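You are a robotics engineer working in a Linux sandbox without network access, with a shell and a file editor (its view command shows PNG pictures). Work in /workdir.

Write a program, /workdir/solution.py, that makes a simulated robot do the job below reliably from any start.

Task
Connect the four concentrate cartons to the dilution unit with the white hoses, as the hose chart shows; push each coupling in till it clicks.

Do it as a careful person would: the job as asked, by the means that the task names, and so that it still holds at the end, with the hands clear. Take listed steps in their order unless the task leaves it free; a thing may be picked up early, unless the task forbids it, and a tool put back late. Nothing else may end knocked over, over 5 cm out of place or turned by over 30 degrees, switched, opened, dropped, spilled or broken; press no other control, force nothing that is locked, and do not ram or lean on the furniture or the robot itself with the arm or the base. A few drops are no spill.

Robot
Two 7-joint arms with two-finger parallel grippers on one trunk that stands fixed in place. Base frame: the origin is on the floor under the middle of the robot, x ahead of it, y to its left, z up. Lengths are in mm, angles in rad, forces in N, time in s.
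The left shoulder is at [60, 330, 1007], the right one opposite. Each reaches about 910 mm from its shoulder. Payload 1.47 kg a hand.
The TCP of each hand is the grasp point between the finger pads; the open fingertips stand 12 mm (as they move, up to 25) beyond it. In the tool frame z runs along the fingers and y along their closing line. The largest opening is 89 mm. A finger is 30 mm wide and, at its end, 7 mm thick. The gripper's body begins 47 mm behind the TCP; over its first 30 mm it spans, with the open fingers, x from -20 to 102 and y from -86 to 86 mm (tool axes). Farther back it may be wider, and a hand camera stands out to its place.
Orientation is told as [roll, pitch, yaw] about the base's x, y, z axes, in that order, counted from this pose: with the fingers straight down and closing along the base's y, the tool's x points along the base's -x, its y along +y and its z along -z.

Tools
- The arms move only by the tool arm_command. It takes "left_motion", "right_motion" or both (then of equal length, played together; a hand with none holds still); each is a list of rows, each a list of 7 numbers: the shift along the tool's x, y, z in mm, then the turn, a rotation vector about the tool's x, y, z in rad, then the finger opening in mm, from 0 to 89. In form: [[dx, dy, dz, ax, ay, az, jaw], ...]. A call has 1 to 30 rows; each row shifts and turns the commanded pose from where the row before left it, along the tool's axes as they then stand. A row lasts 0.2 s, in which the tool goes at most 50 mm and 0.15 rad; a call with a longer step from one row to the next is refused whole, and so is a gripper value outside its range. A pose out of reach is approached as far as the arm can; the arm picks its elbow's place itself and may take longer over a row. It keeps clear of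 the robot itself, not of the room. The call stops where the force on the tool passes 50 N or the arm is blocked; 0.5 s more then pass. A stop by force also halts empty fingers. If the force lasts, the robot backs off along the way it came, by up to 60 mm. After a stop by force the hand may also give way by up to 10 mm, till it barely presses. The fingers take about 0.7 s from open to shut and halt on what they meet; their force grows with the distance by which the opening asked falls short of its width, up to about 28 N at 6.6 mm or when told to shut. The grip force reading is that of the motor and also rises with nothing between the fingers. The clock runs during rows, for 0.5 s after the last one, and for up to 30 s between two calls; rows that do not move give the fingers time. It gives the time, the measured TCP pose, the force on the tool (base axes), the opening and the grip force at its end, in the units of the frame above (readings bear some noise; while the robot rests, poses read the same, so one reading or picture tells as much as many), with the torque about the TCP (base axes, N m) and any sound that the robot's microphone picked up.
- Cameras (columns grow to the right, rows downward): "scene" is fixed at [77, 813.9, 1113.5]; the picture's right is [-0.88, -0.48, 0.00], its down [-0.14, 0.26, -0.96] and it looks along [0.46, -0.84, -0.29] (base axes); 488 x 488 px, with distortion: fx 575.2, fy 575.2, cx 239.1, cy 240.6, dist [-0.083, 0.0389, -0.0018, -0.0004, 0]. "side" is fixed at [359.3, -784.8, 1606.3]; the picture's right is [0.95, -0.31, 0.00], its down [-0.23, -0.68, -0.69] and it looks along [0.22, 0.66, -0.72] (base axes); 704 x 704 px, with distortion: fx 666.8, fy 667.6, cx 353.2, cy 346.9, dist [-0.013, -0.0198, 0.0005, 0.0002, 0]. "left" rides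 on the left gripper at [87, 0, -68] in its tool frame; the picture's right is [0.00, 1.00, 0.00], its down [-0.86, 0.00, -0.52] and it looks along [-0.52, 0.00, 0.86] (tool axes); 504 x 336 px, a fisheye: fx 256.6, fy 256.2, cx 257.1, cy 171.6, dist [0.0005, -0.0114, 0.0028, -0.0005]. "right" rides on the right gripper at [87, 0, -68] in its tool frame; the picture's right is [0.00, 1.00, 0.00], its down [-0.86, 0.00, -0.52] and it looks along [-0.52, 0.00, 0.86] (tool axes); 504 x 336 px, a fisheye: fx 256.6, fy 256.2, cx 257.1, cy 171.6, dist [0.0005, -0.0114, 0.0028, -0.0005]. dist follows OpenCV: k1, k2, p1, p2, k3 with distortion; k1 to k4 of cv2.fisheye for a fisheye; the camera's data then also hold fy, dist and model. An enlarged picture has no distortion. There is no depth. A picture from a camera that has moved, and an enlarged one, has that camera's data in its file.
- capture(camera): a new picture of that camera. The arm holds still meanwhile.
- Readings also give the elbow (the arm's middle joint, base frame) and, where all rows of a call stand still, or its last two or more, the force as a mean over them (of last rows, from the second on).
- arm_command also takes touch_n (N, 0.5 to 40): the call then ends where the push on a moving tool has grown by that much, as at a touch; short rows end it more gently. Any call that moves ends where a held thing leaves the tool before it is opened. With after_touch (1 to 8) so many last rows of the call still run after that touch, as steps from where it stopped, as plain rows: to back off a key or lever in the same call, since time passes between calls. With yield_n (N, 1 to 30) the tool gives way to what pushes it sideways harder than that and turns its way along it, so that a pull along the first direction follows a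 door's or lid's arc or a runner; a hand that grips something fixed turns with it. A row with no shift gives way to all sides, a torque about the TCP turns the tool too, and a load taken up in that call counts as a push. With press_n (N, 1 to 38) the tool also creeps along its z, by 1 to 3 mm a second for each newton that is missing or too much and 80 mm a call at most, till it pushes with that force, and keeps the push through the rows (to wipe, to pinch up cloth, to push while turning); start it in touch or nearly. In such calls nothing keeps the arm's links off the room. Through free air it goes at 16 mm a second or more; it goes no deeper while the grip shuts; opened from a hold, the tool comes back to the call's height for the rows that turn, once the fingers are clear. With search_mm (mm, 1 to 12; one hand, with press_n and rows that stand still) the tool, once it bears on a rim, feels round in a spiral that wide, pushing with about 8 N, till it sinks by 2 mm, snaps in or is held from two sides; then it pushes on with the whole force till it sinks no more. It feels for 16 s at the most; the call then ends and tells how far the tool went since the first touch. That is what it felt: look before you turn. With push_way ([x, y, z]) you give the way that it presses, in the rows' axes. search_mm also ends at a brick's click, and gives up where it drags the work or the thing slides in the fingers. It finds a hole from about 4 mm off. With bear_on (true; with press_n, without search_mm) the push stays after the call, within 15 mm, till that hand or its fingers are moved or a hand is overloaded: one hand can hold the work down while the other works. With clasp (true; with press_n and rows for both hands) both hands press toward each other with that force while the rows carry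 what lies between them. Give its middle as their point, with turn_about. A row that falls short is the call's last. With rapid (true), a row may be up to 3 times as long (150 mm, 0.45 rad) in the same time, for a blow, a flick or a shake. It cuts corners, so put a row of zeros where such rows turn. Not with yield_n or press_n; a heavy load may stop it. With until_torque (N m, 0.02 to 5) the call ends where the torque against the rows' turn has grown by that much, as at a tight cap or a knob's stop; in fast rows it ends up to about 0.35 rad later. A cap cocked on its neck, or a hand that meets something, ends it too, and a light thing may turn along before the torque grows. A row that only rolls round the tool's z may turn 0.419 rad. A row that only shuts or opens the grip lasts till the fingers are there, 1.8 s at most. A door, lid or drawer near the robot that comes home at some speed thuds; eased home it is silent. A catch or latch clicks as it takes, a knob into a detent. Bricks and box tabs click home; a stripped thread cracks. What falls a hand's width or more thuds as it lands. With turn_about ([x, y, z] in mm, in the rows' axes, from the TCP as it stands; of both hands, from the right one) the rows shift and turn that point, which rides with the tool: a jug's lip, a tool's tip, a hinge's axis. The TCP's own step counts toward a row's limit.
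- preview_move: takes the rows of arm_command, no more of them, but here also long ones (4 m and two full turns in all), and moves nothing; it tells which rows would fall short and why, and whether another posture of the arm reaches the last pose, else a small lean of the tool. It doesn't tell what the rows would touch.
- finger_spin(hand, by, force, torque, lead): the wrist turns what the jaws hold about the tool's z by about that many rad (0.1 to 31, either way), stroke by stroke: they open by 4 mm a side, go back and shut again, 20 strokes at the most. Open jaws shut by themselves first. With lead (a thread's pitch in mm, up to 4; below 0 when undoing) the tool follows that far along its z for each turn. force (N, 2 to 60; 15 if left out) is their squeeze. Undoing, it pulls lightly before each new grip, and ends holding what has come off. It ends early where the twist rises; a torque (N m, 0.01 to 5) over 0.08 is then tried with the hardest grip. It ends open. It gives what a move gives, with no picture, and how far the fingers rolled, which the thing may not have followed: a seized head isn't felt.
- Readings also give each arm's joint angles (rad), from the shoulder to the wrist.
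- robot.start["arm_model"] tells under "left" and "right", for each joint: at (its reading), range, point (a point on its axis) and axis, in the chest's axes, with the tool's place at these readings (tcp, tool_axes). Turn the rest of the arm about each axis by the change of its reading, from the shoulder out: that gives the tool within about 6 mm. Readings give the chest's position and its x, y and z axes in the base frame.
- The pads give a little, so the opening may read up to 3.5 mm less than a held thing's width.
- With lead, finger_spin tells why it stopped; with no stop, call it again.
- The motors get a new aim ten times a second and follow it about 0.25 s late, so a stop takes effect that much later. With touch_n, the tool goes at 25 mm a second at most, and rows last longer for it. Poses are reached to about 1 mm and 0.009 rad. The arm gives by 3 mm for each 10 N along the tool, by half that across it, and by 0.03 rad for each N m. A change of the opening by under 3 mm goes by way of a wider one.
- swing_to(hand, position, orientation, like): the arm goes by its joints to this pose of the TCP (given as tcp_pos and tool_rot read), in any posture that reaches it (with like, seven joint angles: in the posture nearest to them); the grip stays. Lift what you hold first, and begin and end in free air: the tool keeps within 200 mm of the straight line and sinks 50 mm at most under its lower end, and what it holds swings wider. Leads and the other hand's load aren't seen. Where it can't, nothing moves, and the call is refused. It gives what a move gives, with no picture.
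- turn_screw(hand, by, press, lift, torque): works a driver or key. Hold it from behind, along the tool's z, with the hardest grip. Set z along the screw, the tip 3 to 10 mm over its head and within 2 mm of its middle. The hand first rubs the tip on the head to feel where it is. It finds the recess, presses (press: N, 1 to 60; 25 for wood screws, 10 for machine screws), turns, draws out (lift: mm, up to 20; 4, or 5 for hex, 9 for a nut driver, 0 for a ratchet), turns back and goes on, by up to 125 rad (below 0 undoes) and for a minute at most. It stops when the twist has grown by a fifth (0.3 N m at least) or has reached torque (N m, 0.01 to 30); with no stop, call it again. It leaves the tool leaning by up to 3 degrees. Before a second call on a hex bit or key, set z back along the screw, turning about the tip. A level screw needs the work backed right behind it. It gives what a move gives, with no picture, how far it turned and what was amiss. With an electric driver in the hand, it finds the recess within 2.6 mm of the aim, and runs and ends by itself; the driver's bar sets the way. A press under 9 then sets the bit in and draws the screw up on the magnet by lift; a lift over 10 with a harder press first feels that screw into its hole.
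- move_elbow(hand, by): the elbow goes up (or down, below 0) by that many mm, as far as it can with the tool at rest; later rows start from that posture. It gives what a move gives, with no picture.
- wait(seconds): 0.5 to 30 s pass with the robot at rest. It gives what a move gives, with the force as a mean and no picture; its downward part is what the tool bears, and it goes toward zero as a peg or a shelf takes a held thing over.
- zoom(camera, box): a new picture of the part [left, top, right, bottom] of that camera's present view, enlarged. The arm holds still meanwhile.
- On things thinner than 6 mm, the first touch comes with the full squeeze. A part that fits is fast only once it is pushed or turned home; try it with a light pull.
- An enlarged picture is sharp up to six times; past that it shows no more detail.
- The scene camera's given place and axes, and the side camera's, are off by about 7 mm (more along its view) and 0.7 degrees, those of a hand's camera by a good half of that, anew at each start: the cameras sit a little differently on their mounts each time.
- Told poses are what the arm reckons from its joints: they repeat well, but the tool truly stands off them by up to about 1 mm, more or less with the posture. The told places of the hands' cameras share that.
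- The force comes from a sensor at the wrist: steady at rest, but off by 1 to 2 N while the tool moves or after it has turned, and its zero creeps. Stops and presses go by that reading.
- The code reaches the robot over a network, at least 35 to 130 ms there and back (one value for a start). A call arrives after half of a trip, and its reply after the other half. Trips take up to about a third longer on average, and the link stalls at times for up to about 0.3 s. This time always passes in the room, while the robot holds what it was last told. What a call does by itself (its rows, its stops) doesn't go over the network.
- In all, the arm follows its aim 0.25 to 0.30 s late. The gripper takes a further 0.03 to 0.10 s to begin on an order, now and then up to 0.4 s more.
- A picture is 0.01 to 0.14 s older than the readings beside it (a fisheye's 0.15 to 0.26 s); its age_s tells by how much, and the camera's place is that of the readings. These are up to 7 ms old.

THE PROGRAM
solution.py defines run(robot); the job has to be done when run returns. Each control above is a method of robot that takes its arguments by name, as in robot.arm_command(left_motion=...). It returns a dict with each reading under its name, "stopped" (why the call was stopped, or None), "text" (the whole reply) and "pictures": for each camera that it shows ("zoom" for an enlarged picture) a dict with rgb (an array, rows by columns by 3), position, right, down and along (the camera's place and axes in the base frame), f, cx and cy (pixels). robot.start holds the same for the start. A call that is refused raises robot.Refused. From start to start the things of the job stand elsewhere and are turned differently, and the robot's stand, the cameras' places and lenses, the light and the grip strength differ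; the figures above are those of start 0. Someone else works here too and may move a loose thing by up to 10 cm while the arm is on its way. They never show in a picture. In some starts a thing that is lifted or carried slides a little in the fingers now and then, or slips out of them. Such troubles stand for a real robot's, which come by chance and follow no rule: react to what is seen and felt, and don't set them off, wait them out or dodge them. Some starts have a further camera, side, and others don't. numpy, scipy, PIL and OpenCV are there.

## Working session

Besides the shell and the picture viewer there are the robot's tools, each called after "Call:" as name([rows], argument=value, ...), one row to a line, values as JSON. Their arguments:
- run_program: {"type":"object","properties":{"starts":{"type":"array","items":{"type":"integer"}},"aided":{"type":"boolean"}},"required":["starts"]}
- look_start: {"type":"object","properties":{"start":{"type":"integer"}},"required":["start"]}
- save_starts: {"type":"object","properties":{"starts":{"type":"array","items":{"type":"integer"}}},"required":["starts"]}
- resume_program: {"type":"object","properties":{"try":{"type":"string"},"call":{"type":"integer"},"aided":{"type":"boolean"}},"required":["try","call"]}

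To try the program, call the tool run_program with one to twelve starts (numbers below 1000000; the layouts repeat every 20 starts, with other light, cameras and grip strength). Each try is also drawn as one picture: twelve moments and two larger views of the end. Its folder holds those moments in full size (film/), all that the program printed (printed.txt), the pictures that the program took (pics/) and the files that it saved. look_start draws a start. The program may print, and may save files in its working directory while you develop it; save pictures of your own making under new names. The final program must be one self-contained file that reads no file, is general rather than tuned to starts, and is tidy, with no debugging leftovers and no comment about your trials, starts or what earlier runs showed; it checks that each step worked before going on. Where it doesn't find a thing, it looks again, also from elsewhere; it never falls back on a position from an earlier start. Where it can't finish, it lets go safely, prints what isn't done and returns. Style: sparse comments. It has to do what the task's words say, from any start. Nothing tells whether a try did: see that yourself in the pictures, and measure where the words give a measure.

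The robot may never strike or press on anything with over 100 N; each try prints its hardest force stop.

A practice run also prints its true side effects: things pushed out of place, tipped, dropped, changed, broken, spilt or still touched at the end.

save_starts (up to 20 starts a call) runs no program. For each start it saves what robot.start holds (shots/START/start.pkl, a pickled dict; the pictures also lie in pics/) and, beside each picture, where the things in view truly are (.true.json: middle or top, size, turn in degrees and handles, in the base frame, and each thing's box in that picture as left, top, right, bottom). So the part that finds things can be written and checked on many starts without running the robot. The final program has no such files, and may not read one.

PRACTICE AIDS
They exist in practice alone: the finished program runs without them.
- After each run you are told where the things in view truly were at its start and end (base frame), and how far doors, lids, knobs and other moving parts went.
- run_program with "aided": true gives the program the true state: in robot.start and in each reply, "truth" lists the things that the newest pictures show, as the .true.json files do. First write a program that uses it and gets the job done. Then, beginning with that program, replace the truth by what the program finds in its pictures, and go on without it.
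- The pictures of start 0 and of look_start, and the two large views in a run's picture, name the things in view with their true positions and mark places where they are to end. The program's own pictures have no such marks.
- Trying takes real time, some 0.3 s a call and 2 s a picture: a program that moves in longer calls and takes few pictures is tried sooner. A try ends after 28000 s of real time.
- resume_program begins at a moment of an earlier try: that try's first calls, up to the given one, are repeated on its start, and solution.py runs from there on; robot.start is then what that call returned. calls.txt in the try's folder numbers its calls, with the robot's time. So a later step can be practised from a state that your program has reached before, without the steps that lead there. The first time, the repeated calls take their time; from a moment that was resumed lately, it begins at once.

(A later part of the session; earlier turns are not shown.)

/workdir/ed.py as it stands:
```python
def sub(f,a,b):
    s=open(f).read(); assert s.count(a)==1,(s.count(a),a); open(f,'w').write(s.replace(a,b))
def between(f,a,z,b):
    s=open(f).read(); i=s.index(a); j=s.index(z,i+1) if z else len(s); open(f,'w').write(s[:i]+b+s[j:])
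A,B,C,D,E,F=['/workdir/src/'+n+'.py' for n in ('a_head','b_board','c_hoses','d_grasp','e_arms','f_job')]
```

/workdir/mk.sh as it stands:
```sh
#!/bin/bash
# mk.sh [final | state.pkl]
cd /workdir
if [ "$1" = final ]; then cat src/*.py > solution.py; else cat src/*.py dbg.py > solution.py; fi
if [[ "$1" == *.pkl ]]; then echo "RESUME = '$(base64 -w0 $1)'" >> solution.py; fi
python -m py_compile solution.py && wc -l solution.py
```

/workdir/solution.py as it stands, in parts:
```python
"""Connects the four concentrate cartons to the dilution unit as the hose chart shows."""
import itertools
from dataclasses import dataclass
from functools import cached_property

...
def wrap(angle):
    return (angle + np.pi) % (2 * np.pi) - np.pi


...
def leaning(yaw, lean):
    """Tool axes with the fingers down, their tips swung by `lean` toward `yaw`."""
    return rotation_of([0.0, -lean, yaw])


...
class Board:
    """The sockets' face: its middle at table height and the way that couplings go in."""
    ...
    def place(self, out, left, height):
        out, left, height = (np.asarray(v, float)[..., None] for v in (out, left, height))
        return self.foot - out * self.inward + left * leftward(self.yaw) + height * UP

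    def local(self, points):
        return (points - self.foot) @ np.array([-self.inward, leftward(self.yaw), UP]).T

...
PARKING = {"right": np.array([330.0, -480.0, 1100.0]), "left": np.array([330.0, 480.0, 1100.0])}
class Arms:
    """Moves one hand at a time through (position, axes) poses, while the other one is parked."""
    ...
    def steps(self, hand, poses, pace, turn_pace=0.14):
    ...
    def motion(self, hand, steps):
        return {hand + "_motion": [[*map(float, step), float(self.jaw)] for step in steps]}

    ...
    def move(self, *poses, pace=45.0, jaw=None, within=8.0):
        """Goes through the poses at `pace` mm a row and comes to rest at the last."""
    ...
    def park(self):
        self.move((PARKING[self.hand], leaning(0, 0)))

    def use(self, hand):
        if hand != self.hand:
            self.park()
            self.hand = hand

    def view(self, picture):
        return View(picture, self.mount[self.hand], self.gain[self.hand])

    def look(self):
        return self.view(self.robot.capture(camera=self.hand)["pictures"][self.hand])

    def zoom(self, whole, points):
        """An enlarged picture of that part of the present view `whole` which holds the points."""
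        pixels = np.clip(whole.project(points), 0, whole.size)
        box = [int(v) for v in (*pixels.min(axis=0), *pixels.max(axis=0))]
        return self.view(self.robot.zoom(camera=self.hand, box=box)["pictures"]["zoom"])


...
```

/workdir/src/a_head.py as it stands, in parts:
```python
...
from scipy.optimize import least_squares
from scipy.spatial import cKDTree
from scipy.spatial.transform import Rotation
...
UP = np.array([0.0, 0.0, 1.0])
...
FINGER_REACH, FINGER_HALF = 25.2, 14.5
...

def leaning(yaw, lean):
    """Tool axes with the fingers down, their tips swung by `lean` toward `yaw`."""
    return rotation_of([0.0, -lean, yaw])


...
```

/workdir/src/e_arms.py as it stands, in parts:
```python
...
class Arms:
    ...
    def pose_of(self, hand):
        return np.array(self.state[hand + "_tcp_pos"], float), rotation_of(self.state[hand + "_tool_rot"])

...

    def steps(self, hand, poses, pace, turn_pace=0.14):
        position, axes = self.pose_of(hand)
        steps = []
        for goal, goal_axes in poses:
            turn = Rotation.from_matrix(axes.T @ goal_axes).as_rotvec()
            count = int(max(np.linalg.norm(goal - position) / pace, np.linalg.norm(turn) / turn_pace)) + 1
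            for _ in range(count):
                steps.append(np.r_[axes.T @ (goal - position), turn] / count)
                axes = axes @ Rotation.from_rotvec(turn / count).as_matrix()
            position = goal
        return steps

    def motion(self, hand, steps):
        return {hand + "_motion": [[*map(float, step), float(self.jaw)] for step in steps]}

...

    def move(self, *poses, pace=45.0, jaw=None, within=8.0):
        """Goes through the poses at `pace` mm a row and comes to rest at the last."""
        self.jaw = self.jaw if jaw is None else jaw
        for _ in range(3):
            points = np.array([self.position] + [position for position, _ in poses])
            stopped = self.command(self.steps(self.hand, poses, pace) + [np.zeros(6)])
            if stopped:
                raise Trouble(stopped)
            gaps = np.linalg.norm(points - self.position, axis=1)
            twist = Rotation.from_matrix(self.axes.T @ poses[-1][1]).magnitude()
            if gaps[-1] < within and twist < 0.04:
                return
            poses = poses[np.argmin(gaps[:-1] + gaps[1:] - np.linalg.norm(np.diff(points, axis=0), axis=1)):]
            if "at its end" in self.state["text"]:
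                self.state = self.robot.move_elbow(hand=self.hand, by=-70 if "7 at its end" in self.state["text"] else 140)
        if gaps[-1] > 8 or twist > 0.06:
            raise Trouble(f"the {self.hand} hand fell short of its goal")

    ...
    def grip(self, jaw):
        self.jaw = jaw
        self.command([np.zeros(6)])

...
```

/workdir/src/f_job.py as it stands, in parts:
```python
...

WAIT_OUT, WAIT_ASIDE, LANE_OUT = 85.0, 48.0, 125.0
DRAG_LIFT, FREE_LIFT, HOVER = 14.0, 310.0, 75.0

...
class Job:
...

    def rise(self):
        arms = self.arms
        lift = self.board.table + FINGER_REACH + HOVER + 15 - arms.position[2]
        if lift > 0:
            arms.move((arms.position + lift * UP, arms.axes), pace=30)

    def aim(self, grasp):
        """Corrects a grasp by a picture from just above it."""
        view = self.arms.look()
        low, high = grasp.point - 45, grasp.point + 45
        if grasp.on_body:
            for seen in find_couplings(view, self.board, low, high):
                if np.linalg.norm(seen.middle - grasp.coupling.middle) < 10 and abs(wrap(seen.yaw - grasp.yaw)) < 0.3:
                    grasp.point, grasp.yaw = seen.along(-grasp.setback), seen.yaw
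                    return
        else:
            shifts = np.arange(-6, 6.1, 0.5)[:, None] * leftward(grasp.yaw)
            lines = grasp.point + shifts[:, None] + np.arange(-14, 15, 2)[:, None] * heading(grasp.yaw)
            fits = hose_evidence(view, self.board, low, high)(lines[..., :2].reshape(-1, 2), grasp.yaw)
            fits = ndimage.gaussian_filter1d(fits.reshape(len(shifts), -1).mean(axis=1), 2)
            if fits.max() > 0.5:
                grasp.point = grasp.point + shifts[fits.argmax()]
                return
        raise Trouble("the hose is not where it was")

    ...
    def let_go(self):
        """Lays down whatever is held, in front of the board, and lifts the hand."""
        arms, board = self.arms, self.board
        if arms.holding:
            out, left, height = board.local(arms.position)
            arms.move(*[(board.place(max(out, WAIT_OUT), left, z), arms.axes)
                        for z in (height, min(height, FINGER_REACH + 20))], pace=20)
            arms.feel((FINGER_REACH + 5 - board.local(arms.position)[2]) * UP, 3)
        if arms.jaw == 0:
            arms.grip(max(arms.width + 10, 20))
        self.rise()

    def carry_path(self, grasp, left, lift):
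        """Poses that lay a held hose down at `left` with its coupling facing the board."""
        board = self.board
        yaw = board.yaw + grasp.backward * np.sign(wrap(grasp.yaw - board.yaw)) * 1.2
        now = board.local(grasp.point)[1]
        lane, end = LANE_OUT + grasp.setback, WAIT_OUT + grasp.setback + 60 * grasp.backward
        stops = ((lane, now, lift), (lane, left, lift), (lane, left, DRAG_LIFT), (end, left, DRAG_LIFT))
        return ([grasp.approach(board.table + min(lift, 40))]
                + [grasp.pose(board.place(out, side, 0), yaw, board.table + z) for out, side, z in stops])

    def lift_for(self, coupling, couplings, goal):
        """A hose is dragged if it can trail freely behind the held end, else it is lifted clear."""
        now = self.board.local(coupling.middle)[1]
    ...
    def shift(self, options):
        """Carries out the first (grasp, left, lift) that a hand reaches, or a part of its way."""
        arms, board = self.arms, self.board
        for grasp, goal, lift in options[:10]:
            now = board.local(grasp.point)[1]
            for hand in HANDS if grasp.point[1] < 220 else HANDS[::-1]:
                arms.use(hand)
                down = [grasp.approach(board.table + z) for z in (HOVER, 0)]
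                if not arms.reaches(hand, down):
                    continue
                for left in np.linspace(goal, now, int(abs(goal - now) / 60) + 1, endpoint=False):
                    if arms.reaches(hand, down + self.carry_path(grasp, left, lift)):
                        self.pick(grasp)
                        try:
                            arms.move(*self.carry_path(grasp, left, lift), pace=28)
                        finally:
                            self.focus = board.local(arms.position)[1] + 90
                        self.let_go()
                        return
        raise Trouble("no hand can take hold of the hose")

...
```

View /workdir/v/m.png

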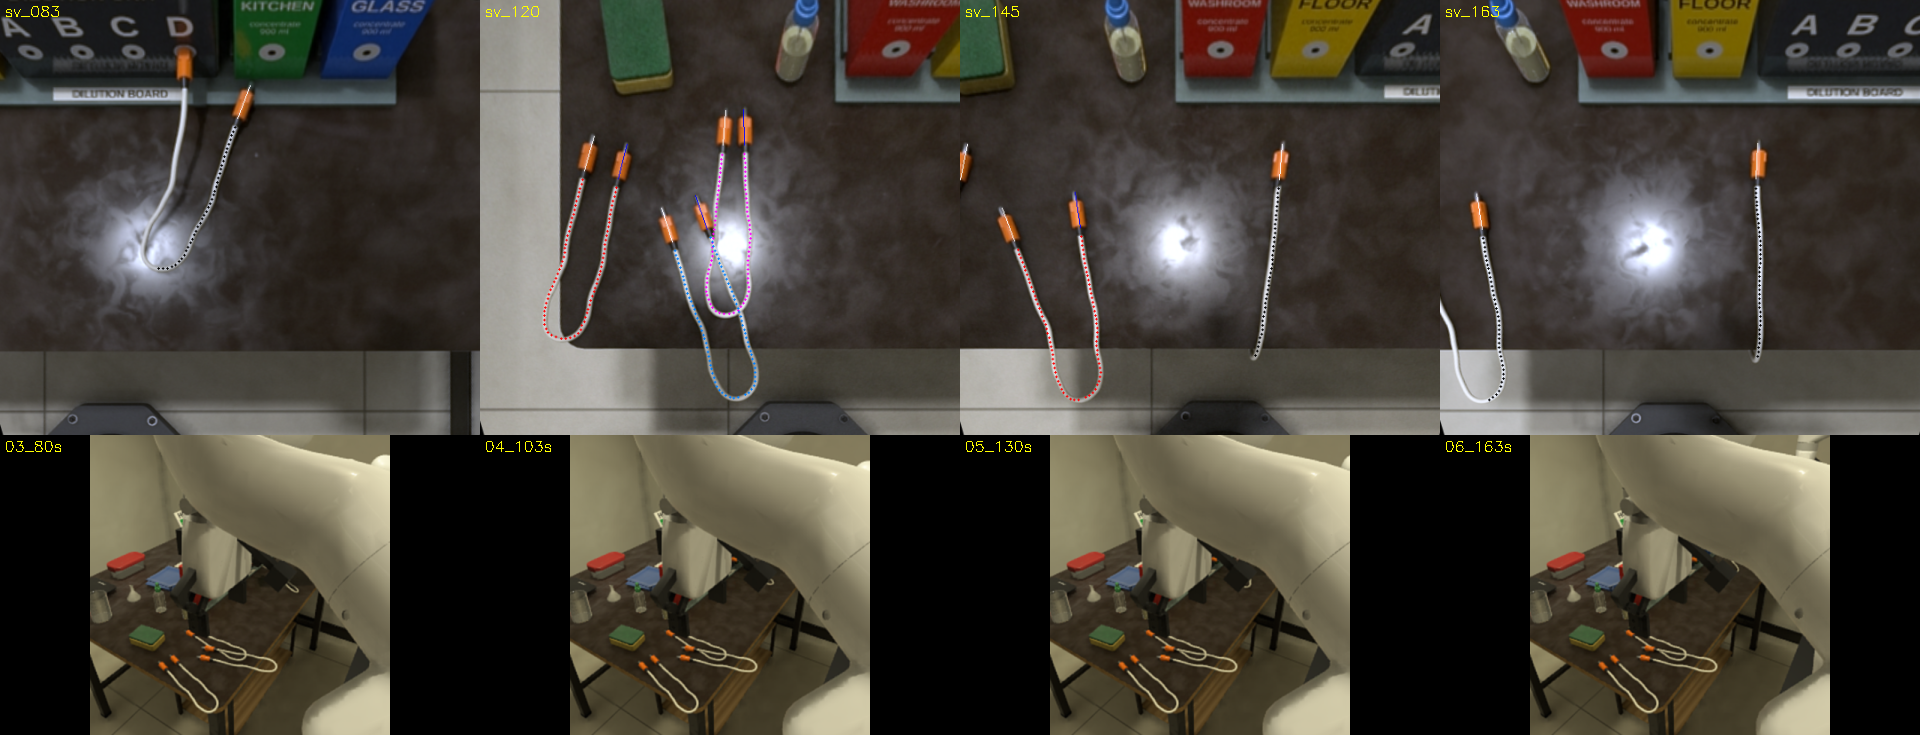

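```bash
cd /workdir && sed -n '/^\[128 /,/^\[141 /p' runs/010_start12/log.txt | cut -c1-150; cat > e1.py <<'E'
def run(robot):
    A=Arms(robot); b=Board(np.array([705.8,-208.2,729.6]),0.001); A.jaw=0
    np.set_printoptions(precision=0,suppress=True)
    def rep(tag):
        r=robot.capture(camera='right')
        print(tag,b.local(A.position),A.width,[ (b.local(np.array(t['centre'])).round().astype(int).tolist(),t.get('tilt')) for t in r['truth'] if 'coupling' in t['name'] and -50<b.local(np.array(t['centre']))[1]<480] if isinstance(r['truth'],list) else r['truth'])
    A.hand='right'; A.move((b.place(200,-260,260),leaning(1.2,0.9)),jaw=89); A.hand='left'; A.jaw=0
    R=leaning(0,0)
    for p in ((105,412,65),(140,412,200),(170,412,335),(170,300,335),(170,193,335),(170,193,290),(170,193,240),(170,193,150)):
        A.move((b.place(*p),R),pace=28); rep('')
E
cat src/*.py e1.py > solution.py
```

```text
[128 164s]   pick l (59,412,1° 0.87 R) 45.5 [6.5 6.5] 
[130 168s]     aim [ 0.  -0.5  0. ] 0.0
[133 170s]     cmd l {'touch_n': 3} [104.  410.9  25.5] F [0.0, -0.1, 0.6] w 18.9  stopped in row 9 (left hand): the force on the tool changed by as m
[135 175s]     held 4.9 [103.9 410.9  26.4]
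[137 182s]     cmd l {} [130.8 193.3  38.7] F [-0.7, 0.1, -0.3] w 4.9 thud None
[137 183s]   let_go [130.8 193.3  38.7] 4.9
[139 184s]     cmd l {'touch_n': 3} [131.1 193.1  30.5] F [-0.3, 0.0, 0.0] w 4.9  None
[141 188s] STEP (2,) [5, 7]
```

Call:
resume_program(try="010_start12", call=135, aided=true)

```text
start 12: the program crashed; ended at 182 s after 7 calls; force stops 0; side effects: mixer hose is still touched; picture: runs/011_start12/film.png
truly, at the start (base frame, mm): white suction hose middle [495.0, 388.0, 734.0]; orange hose coupling middle [616.0, 377.0, 737.0], turned -104.0 degrees; orange hose coupling middle [606.0, 339.0, 737.0], turned -104.0 degrees; white suction hose middle [429.0, 229.0, 734.0]; orange hose coupling middle [535.0, 287.0, 737.0], turned -73.0 degrees; orange hose coupling middle [549.0, 248.0, 738.0], turned -71.0 degrees; white suction hose middle [525.0, 217.0, 735.0]; orange hose coupling middle [645.0, 224.0, 737.0], turned -96.0 degrees; orange hose coupling middle [645.0, 201.0, 738.0], turned -90.0 degrees; white suction hose middle [531.0, 32.0, 734.0]; orange hose coupling middle [620.0, 115.0, 737.0], turned -56.0 degrees; orange hose coupling middle [642.0, 83.0, 737.0], turned -56.0 degrees
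truly, at the end (base frame, mm): white suction hose middle [495.0, 388.0, 734.0]; orange hose coupling middle [616.0, 377.0, 737.0], turned -104.0 degrees; orange hose coupling middle [606.0, 339.0, 737.0], turned -104.0 degrees; white suction hose middle [428.0, 229.0, 734.0]; orange hose coupling middle [535.0, 287.0, 737.0], turned -73.0 degrees; orange hose coupling middle [549.0, 247.0, 738.0], turned -71.0 degrees; white suction hose middle [525.0, 218.0, 735.0]; orange hose coupling middle [644.0, 223.0, 738.0], turned -96.0 degrees; orange hose coupling middle [645.0, 204.0, 738.0], turned -89.0 degrees; white suction hose middle [584.0, -381.0, 761.0]; orange hose coupling middle [693.0, -288.0, 786.0], turned -90.0 degrees; orange hose coupling middle [693.0, -472.0, 785.0], turned -90.0 degrees; blue-topped spray bottle middle [720.0, 150.0, 776.0], turned 0.0 degrees; blue spray head middle [720.0, 150.0, 805.0], turned 0.0 degrees; blue spray button middle [720.0, 150.0, 837.0], slid to -0.0 (shut 0.0, open 5.0); sponge middle [740.0, 320.0, 746.0]
truly, parts that move: blue spray button slides from 0 (shut) to 5 (open) mm: -0 at the start, -0 to -0 on the way, -0 at the end; dip tube of the white head turns from -32 (shut) to 32 (open) degrees: -0.1 at the start, -0.1 to -0.1 on the way, -0.1 at the end; white spray button slides from 0 (shut) to 5 (open) mm: -0 at the start, -0 to -0 on the way, -0 at the end
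Traceback (most recent call last):
  File "solution.py", line 1003, in run
    A.hand='right'; A.move((b.place(200,-260,260),leaning(1.2,0.9)),jaw=89); A.hand='left'; A.jaw=0
                    ~~~~~~^^^^^^^^^^^^^^^^^^^^^^^^^^^^^^^^^^^^^^^^^^^^^^^^^
  File "solution.py", line 625, in move
    raise Trouble(f"the {self.hand} hand fell short of its goal")
<run_path>.Trouble: the right hand fell short of its goal
```

```bash
cd /workdir && cp e1.py e2.py && cat > e1.py <<'E'
import pickle
def run(robot):
    A=Arms(robot); D={}
    def c(t): return '.' if 'every' in t else 's' if 'stretched' in t else t.split('joint ')[1][0] if 'joint' in t else '?'
    def sweep(hand,sg):
        for lean,x,z in ((0.2,400,760),(0.2,520,760),(0.2,630,760),(0.2,680,800),(0,560,760),(0.2,520,1080),(0.2,620,1080)):
            line=''
            for y in (630,480,0,-60,-120,-180,-240):
                for yaw in (-0.8,0,0.8):
                    r=robot.preview_move(**A.motion(hand,A.steps(hand,[(np.array([x,sg*y,z]),leaning(sg*yaw,lean))],400,1)))
                    line+=c(r['text'])
                line+=' '
            print(hand[0],lean,x,z,line,sep='\t')
    for hand,sg in (('left',1),('right',-1)):
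        A.use(hand)
        if hand=='left': A.hand='right'; A.park(); A.hand='left'
        A.move((np.array([440,sg*150,1000.]),leaning(0,0)))
        if hand=='right': sweep(hand,sg)
        q=A.state[hand+'_joint angles']; print(q,A.state['time_s'])
        try:
            A.state=robot.swing_to(hand=hand,position=A.state[hand+'_tcp_pos'],orientation=A.state[hand+'_tool_rot'],like=[q[0]-np.pi,-q[1],q[2]+np.pi]+q[3:])
        except robot.Refused as e: print(e)
        print(A.state[hand+'_joint angles'],A.state['time_s'],A.state['stopped'])
        if hand=='right': sweep(hand,sg)
        A.park(); print(A.state[hand+'_joint angles'])
E
cat src/*.py e1.py > solution.py
```

```text
(no output)
```

Call:
run_program(starts=[0])

```text
start 0: the program ran to its end; ended at 64 s after 303 calls; force stops 0; side effects: none; picture: runs/012_start0/film.png
truly, at the start (base frame, mm): white suction hose middle [380.0, 335.0, 733.0]; orange hose coupling middle [498.0, 365.0, 737.0], turned -85.0 degrees; orange hose coupling middle [501.0, 326.0, 737.0], turned -85.0 degrees; white suction hose middle [476.0, 239.0, 737.0]; orange hose coupling middle [575.0, 300.0, 739.0], turned 130.0 degrees; orange hose coupling middle [591.0, 272.0, 738.0], turned 102.0 degrees; white suction hose middle [461.0, 202.0, 735.0]; orange hose coupling middle [580.0, 208.0, 738.0], turned -97.0 degrees; orange hose coupling middle [580.0, 174.0, 737.0], turned -93.0 degrees; white suction hose middle [468.0, 73.0, 734.0]; orange hose coupling middle [580.0, 119.0, 737.0], turned -77.0 degrees; orange hose coupling middle [589.0, 81.0, 737.0], turned -77.0 degrees; blue spray button middle [670.0, 150.0, 837.0], slid to -0.0 (shut 0.0, open 5.0); blue spray head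 middle [670.0, 150.0, 805.0], turned 0.0 degrees
truly, at the end (base frame, mm): white suction hose middle [380.0, 335.0, 733.0]; orange hose coupling middle [498.0, 365.0, 737.0], turned -85.0 degrees; orange hose coupling middle [501.0, 326.0, 737.0], turned -85.0 degrees; white suction hose middle [476.0, 239.0, 737.0]; orange hose coupling middle [575.0, 300.0, 739.0], turned 130.0 degrees; orange hose coupling middle [591.0, 272.0, 738.0], turned 102.0 degrees; white suction hose middle [461.0, 202.0, 735.0]; orange hose coupling middle [580.0, 208.0, 738.0], turned -97.0 degrees; orange hose coupling middle [580.0, 174.0, 737.0], turned -93.0 degrees; white suction hose middle [468.0, 73.0, 734.0]; orange hose coupling middle [580.0, 119.0, 737.0], turned -77.0 degrees; orange hose coupling middle [589.0, 81.0, 737.0], turned -77.0 degrees
truly, parts that move: blue spray button slides from 0 (shut) to 5 (open) mm: -0 at the start, -0 to -0 on the way, -0 at the end
[1.391, -0.293, -0.859, 2.136, -0.237, 1.213, -2.503] 5.9
[-1.628, 0.346, 2.187, 2.135, -0.297, 1.227, -2.454] 10.3 None
[-2.194, 1.066, 2.407, 2.103, -0.668, 1.89, -2.852]
r	0.2	400	760	2.. 7.. ... ... ... ... ... 
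r	0.2	520	760	7.. 7.. ... ... ... ... ..s 
r	0.2	630	760	7.. 7.. ... ... ... .ss 7ss 
r	0.2	680	800	7.. 7.. ... ... .ss 7ss 7ss 
r	0	560	760	7.. 7.. ... ... ... ... 7ss 
r	0.2	520	1080	7.. 7.. ... ... ... .ss 7ss 
r	0.2	620	1080	77. 7.. ... ..s 7ss 7ss 7ss 
[1.473, -0.319, -0.923, 2.131, -0.271, 1.218, -2.473] 16.9
[-1.56, 0.37, 2.135, 2.128, -0.33, 1.239, -2.424] 41.0 None
r	0.2	400	760	2.. 7.. ... ... ... ... ... 
r	0.2	520	760	7.. 7.. ... ... ... ... ..s 
r	0.2	630	760	7.. 7.. ... ... ... .ss sss 
r	0.2	680	800	7.. 7.. ... ... .ss 7ss 3ss 
r	0	560	760	7.. 7.. ... ... ... ... 3ss 
r	0.2	520	1080	7.. 7.. ... ... ... .ss 7ss 
r	0.2	620	1080	77. 7.. ... ..s 7ss sss 7ss 
[-2.166, 1.096, 2.403, 2.107, -0.686, 1.904, -2.827]
```

```bash
cd /workdir && python - <<'X'
from ed import *
between(E,'    def use(','    def view(','''    def use(self, hand):
        if hand != self.hand:
            self.park()
            self.hand = hand
            if self.state[hand + "_joint angles"][1] < 0:
                self.turn_shoulder()

    def turn_shoulder(self):
        """Changes to the twin posture of the shoulder, in which the arm can reach across the body."""
        position = np.array([420.0, np.copysign(160, PARKING[self.hand][1]), 1080.0])
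        self.move((position, leaning(0, 0)))
        first, second, third, *rest = self.state[self.hand + "_joint angles"]
        twin = [float(wrap(first + np.pi)), -second, float(wrap(third + np.pi)), *rest]
        with suppress(self.robot.Refused):
            self.state = self.robot.swing_to(hand=self.hand, position=position.tolist(), orientation=[0, 0, 0], like=twin)

''')
sub(A,'import itertools\n','import itertools\nfrom contextlib import suppress\n')
sub('e2.py','b.place(200,-260,260),leaning(1.2,0.9)','np.array([380,-300,1000.]),leaning(0.8,0.7)')
X
cat src/*.py e2.py > solution.py
```

```text
(no output)
```

Call:
resume_program(try="010_start12", call=135, aided=true)

```text
start 12: the program ran to its end; ended at 191 s after 18 calls; force stops 0; side effects: mixer hose is still touched; picture: runs/013_start12/film.png
truly, at the start (base frame, mm): white suction hose middle [495.0, 388.0, 734.0]; orange hose coupling middle [616.0, 377.0, 737.0], turned -104.0 degrees; orange hose coupling middle [606.0, 339.0, 737.0], turned -104.0 degrees; white suction hose middle [429.0, 229.0, 734.0]; orange hose coupling middle [535.0, 287.0, 737.0], turned -73.0 degrees; orange hose coupling middle [549.0, 248.0, 738.0], turned -71.0 degrees; white suction hose middle [525.0, 217.0, 735.0]; orange hose coupling middle [645.0, 224.0, 737.0], turned -96.0 degrees; orange hose coupling middle [645.0, 201.0, 738.0], turned -90.0 degrees; white suction hose middle [531.0, 32.0, 734.0]; orange hose coupling middle [620.0, 115.0, 737.0], turned -56.0 degrees; orange hose coupling middle [642.0, 83.0, 737.0], turned -56.0 degrees
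truly, at the end (base frame, mm): white suction hose middle [495.0, 388.0, 734.0]; orange hose coupling middle [616.0, 377.0, 737.0], turned -104.0 degrees; orange hose coupling middle [606.0, 339.0, 737.0], turned -104.0 degrees; white suction hose middle [429.0, 220.0, 733.0]; orange hose coupling middle [536.0, 287.0, 738.0], turned -69.0 degrees; orange hose coupling middle [554.0, 208.0, 738.0], turned -83.0 degrees; white suction hose middle [478.0, -15.0, 788.0]; orange hose coupling middle [607.0, -42.0, 738.0], turned 28.0 degrees; orange hose coupling middle [579.0, -17.0, 860.0], turned 56.0 degrees; white suction hose middle [584.0, -381.0, 761.0]; orange hose coupling middle [693.0, -288.0, 786.0], turned -90.0 degrees; orange hose coupling middle [693.0, -472.0, 785.0], turned -90.0 degrees; yellow concentrate carton middle [750.0, -44.0, 813.0], turned -90.0 degrees; red concentrate carton middle [750.0, 52.0, 813.0], turned -90.0 degrees; blue spray button middle [720.0, 150.0, 837.0], slid to -0.0 (shut 0.0, open 5.0); blue spray head middle [720.0, 150.0, 805.0], turned 0.0 degrees
truly, parts that move: blue spray button slides from 0 (shut) to 5 (open) mm: -0 at the start, -0 to -0 on the way, -0 at the end
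 [105. 412.  65.] 4.9 [([156, 455, 8], 88), ([60, 433, 9], 90), ([61, 411, 44], 85)]
 [140. 412. 200.] 4.9 [([151, 417, 7], 90), ([127, 432, 12], 67), ([96, 411, 180], 88)]
 [169. 412. 336.] 4.9 [([151, 417, 8], 90), ([243, 414, 26], 8), ([126, 410, 316], 88)]
 [171. 300. 334.] 4.9 [([151, 416, 8], 90), ([223, 225, 28], 23), ([128, 298, 315], 89)]
 [170. 193. 335.] 4.9 [([151, 416, 8], 90), ([219, 216, 25], 13), ([127, 191, 316], 88)]
 [169. 193. 290.] 4.9 [([151, 416, 8], 90), ([223, 182, 24], 23), ([126, 191, 270], 88)]
 [170. 193. 240.] 4.9 [([151, 416, 8], 90), ([150, 171, 17], 54), ([127, 191, 221], 88)]
 [170. 193. 149.] 4.9 [([151, 416, 8], 90), ([99, 166, 8], 87), ([127, 191, 130], 88)]
```

```bash
cd /workdir && python - <<'E'
import cv2,glob,numpy as np
I=[cv2.imread(f)[::-1,::-1][:, :260] for f in sorted(glob.glob('runs/013_start12/pics/*right.png'))[-8:]]
cv2.imwrite('v/m.png',cv2.resize(np.hstack(I[1:]),None,fx=1,fy=1))
E
```

```text
(no output)
```

View /workdir/v/m.png

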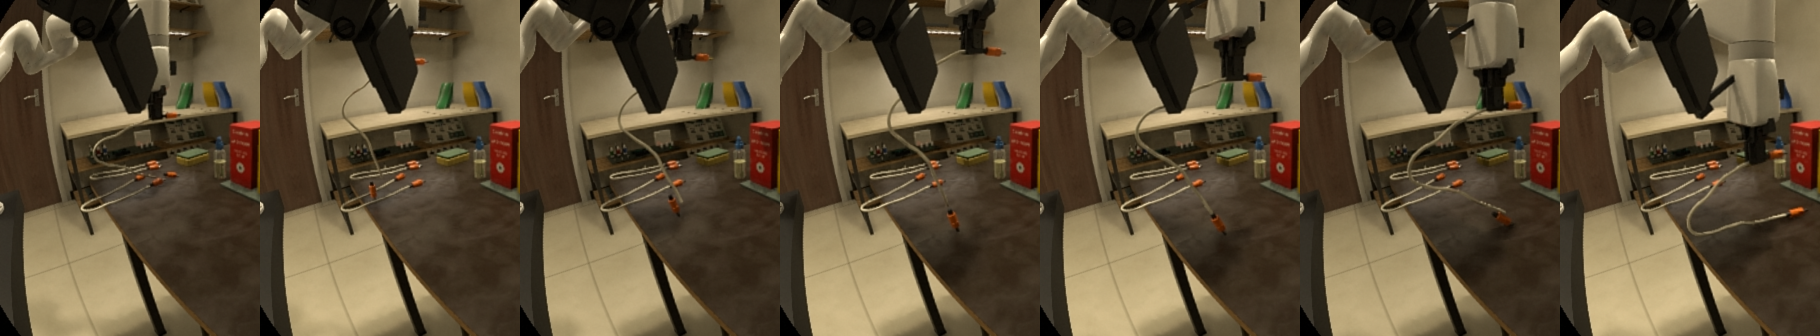

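```bash
cd /workdir && python - <<'X'
from ed import *
between(E,'    def steps(','    def motion(','''    def steps(self, hand, poses, pace, turn_pace=0.14, ease=1):
        """Tool-frame steps through the poses; changes of speed are spread over `ease` steps."""
        path = [self.pose_of(hand)]
        for goal, goal_axes in poses:
            position, axes = path[-1]
            turn = turn_between(axes, goal_axes)
            count = int(max(np.linalg.norm(goal - position) / pace, np.linalg.norm(turn) / turn_pace)) + 1
            path += [(position + share * (goal - position), axes @ Rotation.from_rotvec(share * turn).as_matrix())
                     for share in np.arange(1, count + 1) / count]
        positions, frames = zip(*(path + path[-1:] * (ease - 1)))
        shifts = lfilter(np.ones(ease), ease, np.diff(positions, axis=0), axis=0)
        return [np.r_[a.T @ shift, turn_between(a, b)] for shift, a, b in zip(shifts, frames, frames[1:])]

''')
sub(E,'pace=45.0, jaw=None, within=8.0)','pace=45.0, ease=1, jaw=None, within=8.0)')
sub(E,'self.steps(self.hand, poses, pace) + [np','self.steps(self.hand, poses, pace, ease=ease) + [np')
sub(E,'Rotation.from_matrix(self.axes.T @ poses[-1][1]).magnitude()','np.linalg.norm(turn_between(self.axes, poses[-1][1]))')
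between(E,'            if "at its end" in','        if gaps[-1] > 8','')
sub(A,'from scipy.spatial import cKDTree','from scipy.signal import lfilter\nfrom scipy.spatial import cKDTree')
sub(A,'def leaning(','''def turn_between(axes, other):
    return Rotation.from_matrix(axes.T @ other).as_rotvec()


def leaning(''')
sub(F,'85.0, 48.0, 125.0','85.0, 48.0, 115.0')
sub(F,'14.0, 310.0, 75.0','14.0, 355.0, 75.0')
between(F,'        lane, end = LANE_OUT','        return ([grasp.approach','''        lane, end = LANE_OUT + grasp.setback, WAIT_OUT + grasp.setback + 60 * grasp.backward
        stops = [(lane, now, lift), (lane, left, lift), (end, left, DRAG_LIFT)]
        if lift > DRAG_LIFT:
            # The free end hangs well inside the table's edge and is drawn flat as it lands.
            hang = WAIT_OUT if grasp.coupling.mate else WAIT_OUT - 40
            stops[:2] = (hang, now, lift), (hang, left, lift), (hang + 45, left, lift / 2)
''')
sub(F,'lift), pace=28)','lift), pace=30, ease=6)')
sub(F,'''            arms.grip(max(arms.width + 10, 20))
''','''            arms.grip(arms.width + 14)
''')
between(F,'    def rise(','    def aim(','''    def rise(self):
        arms = self.arms
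        for height, jaw in ((25, arms.jaw), (HOVER + 15, max(arms.jaw, 50))):
            lift = self.board.table + FINGER_REACH + height - arms.position[2]
            if lift > 0:
                arms.move((arms.position + lift * UP, arms.axes), pace=20, jaw=jaw)

''')
X
./mk.sh
```

```text
1087 solution.py
```

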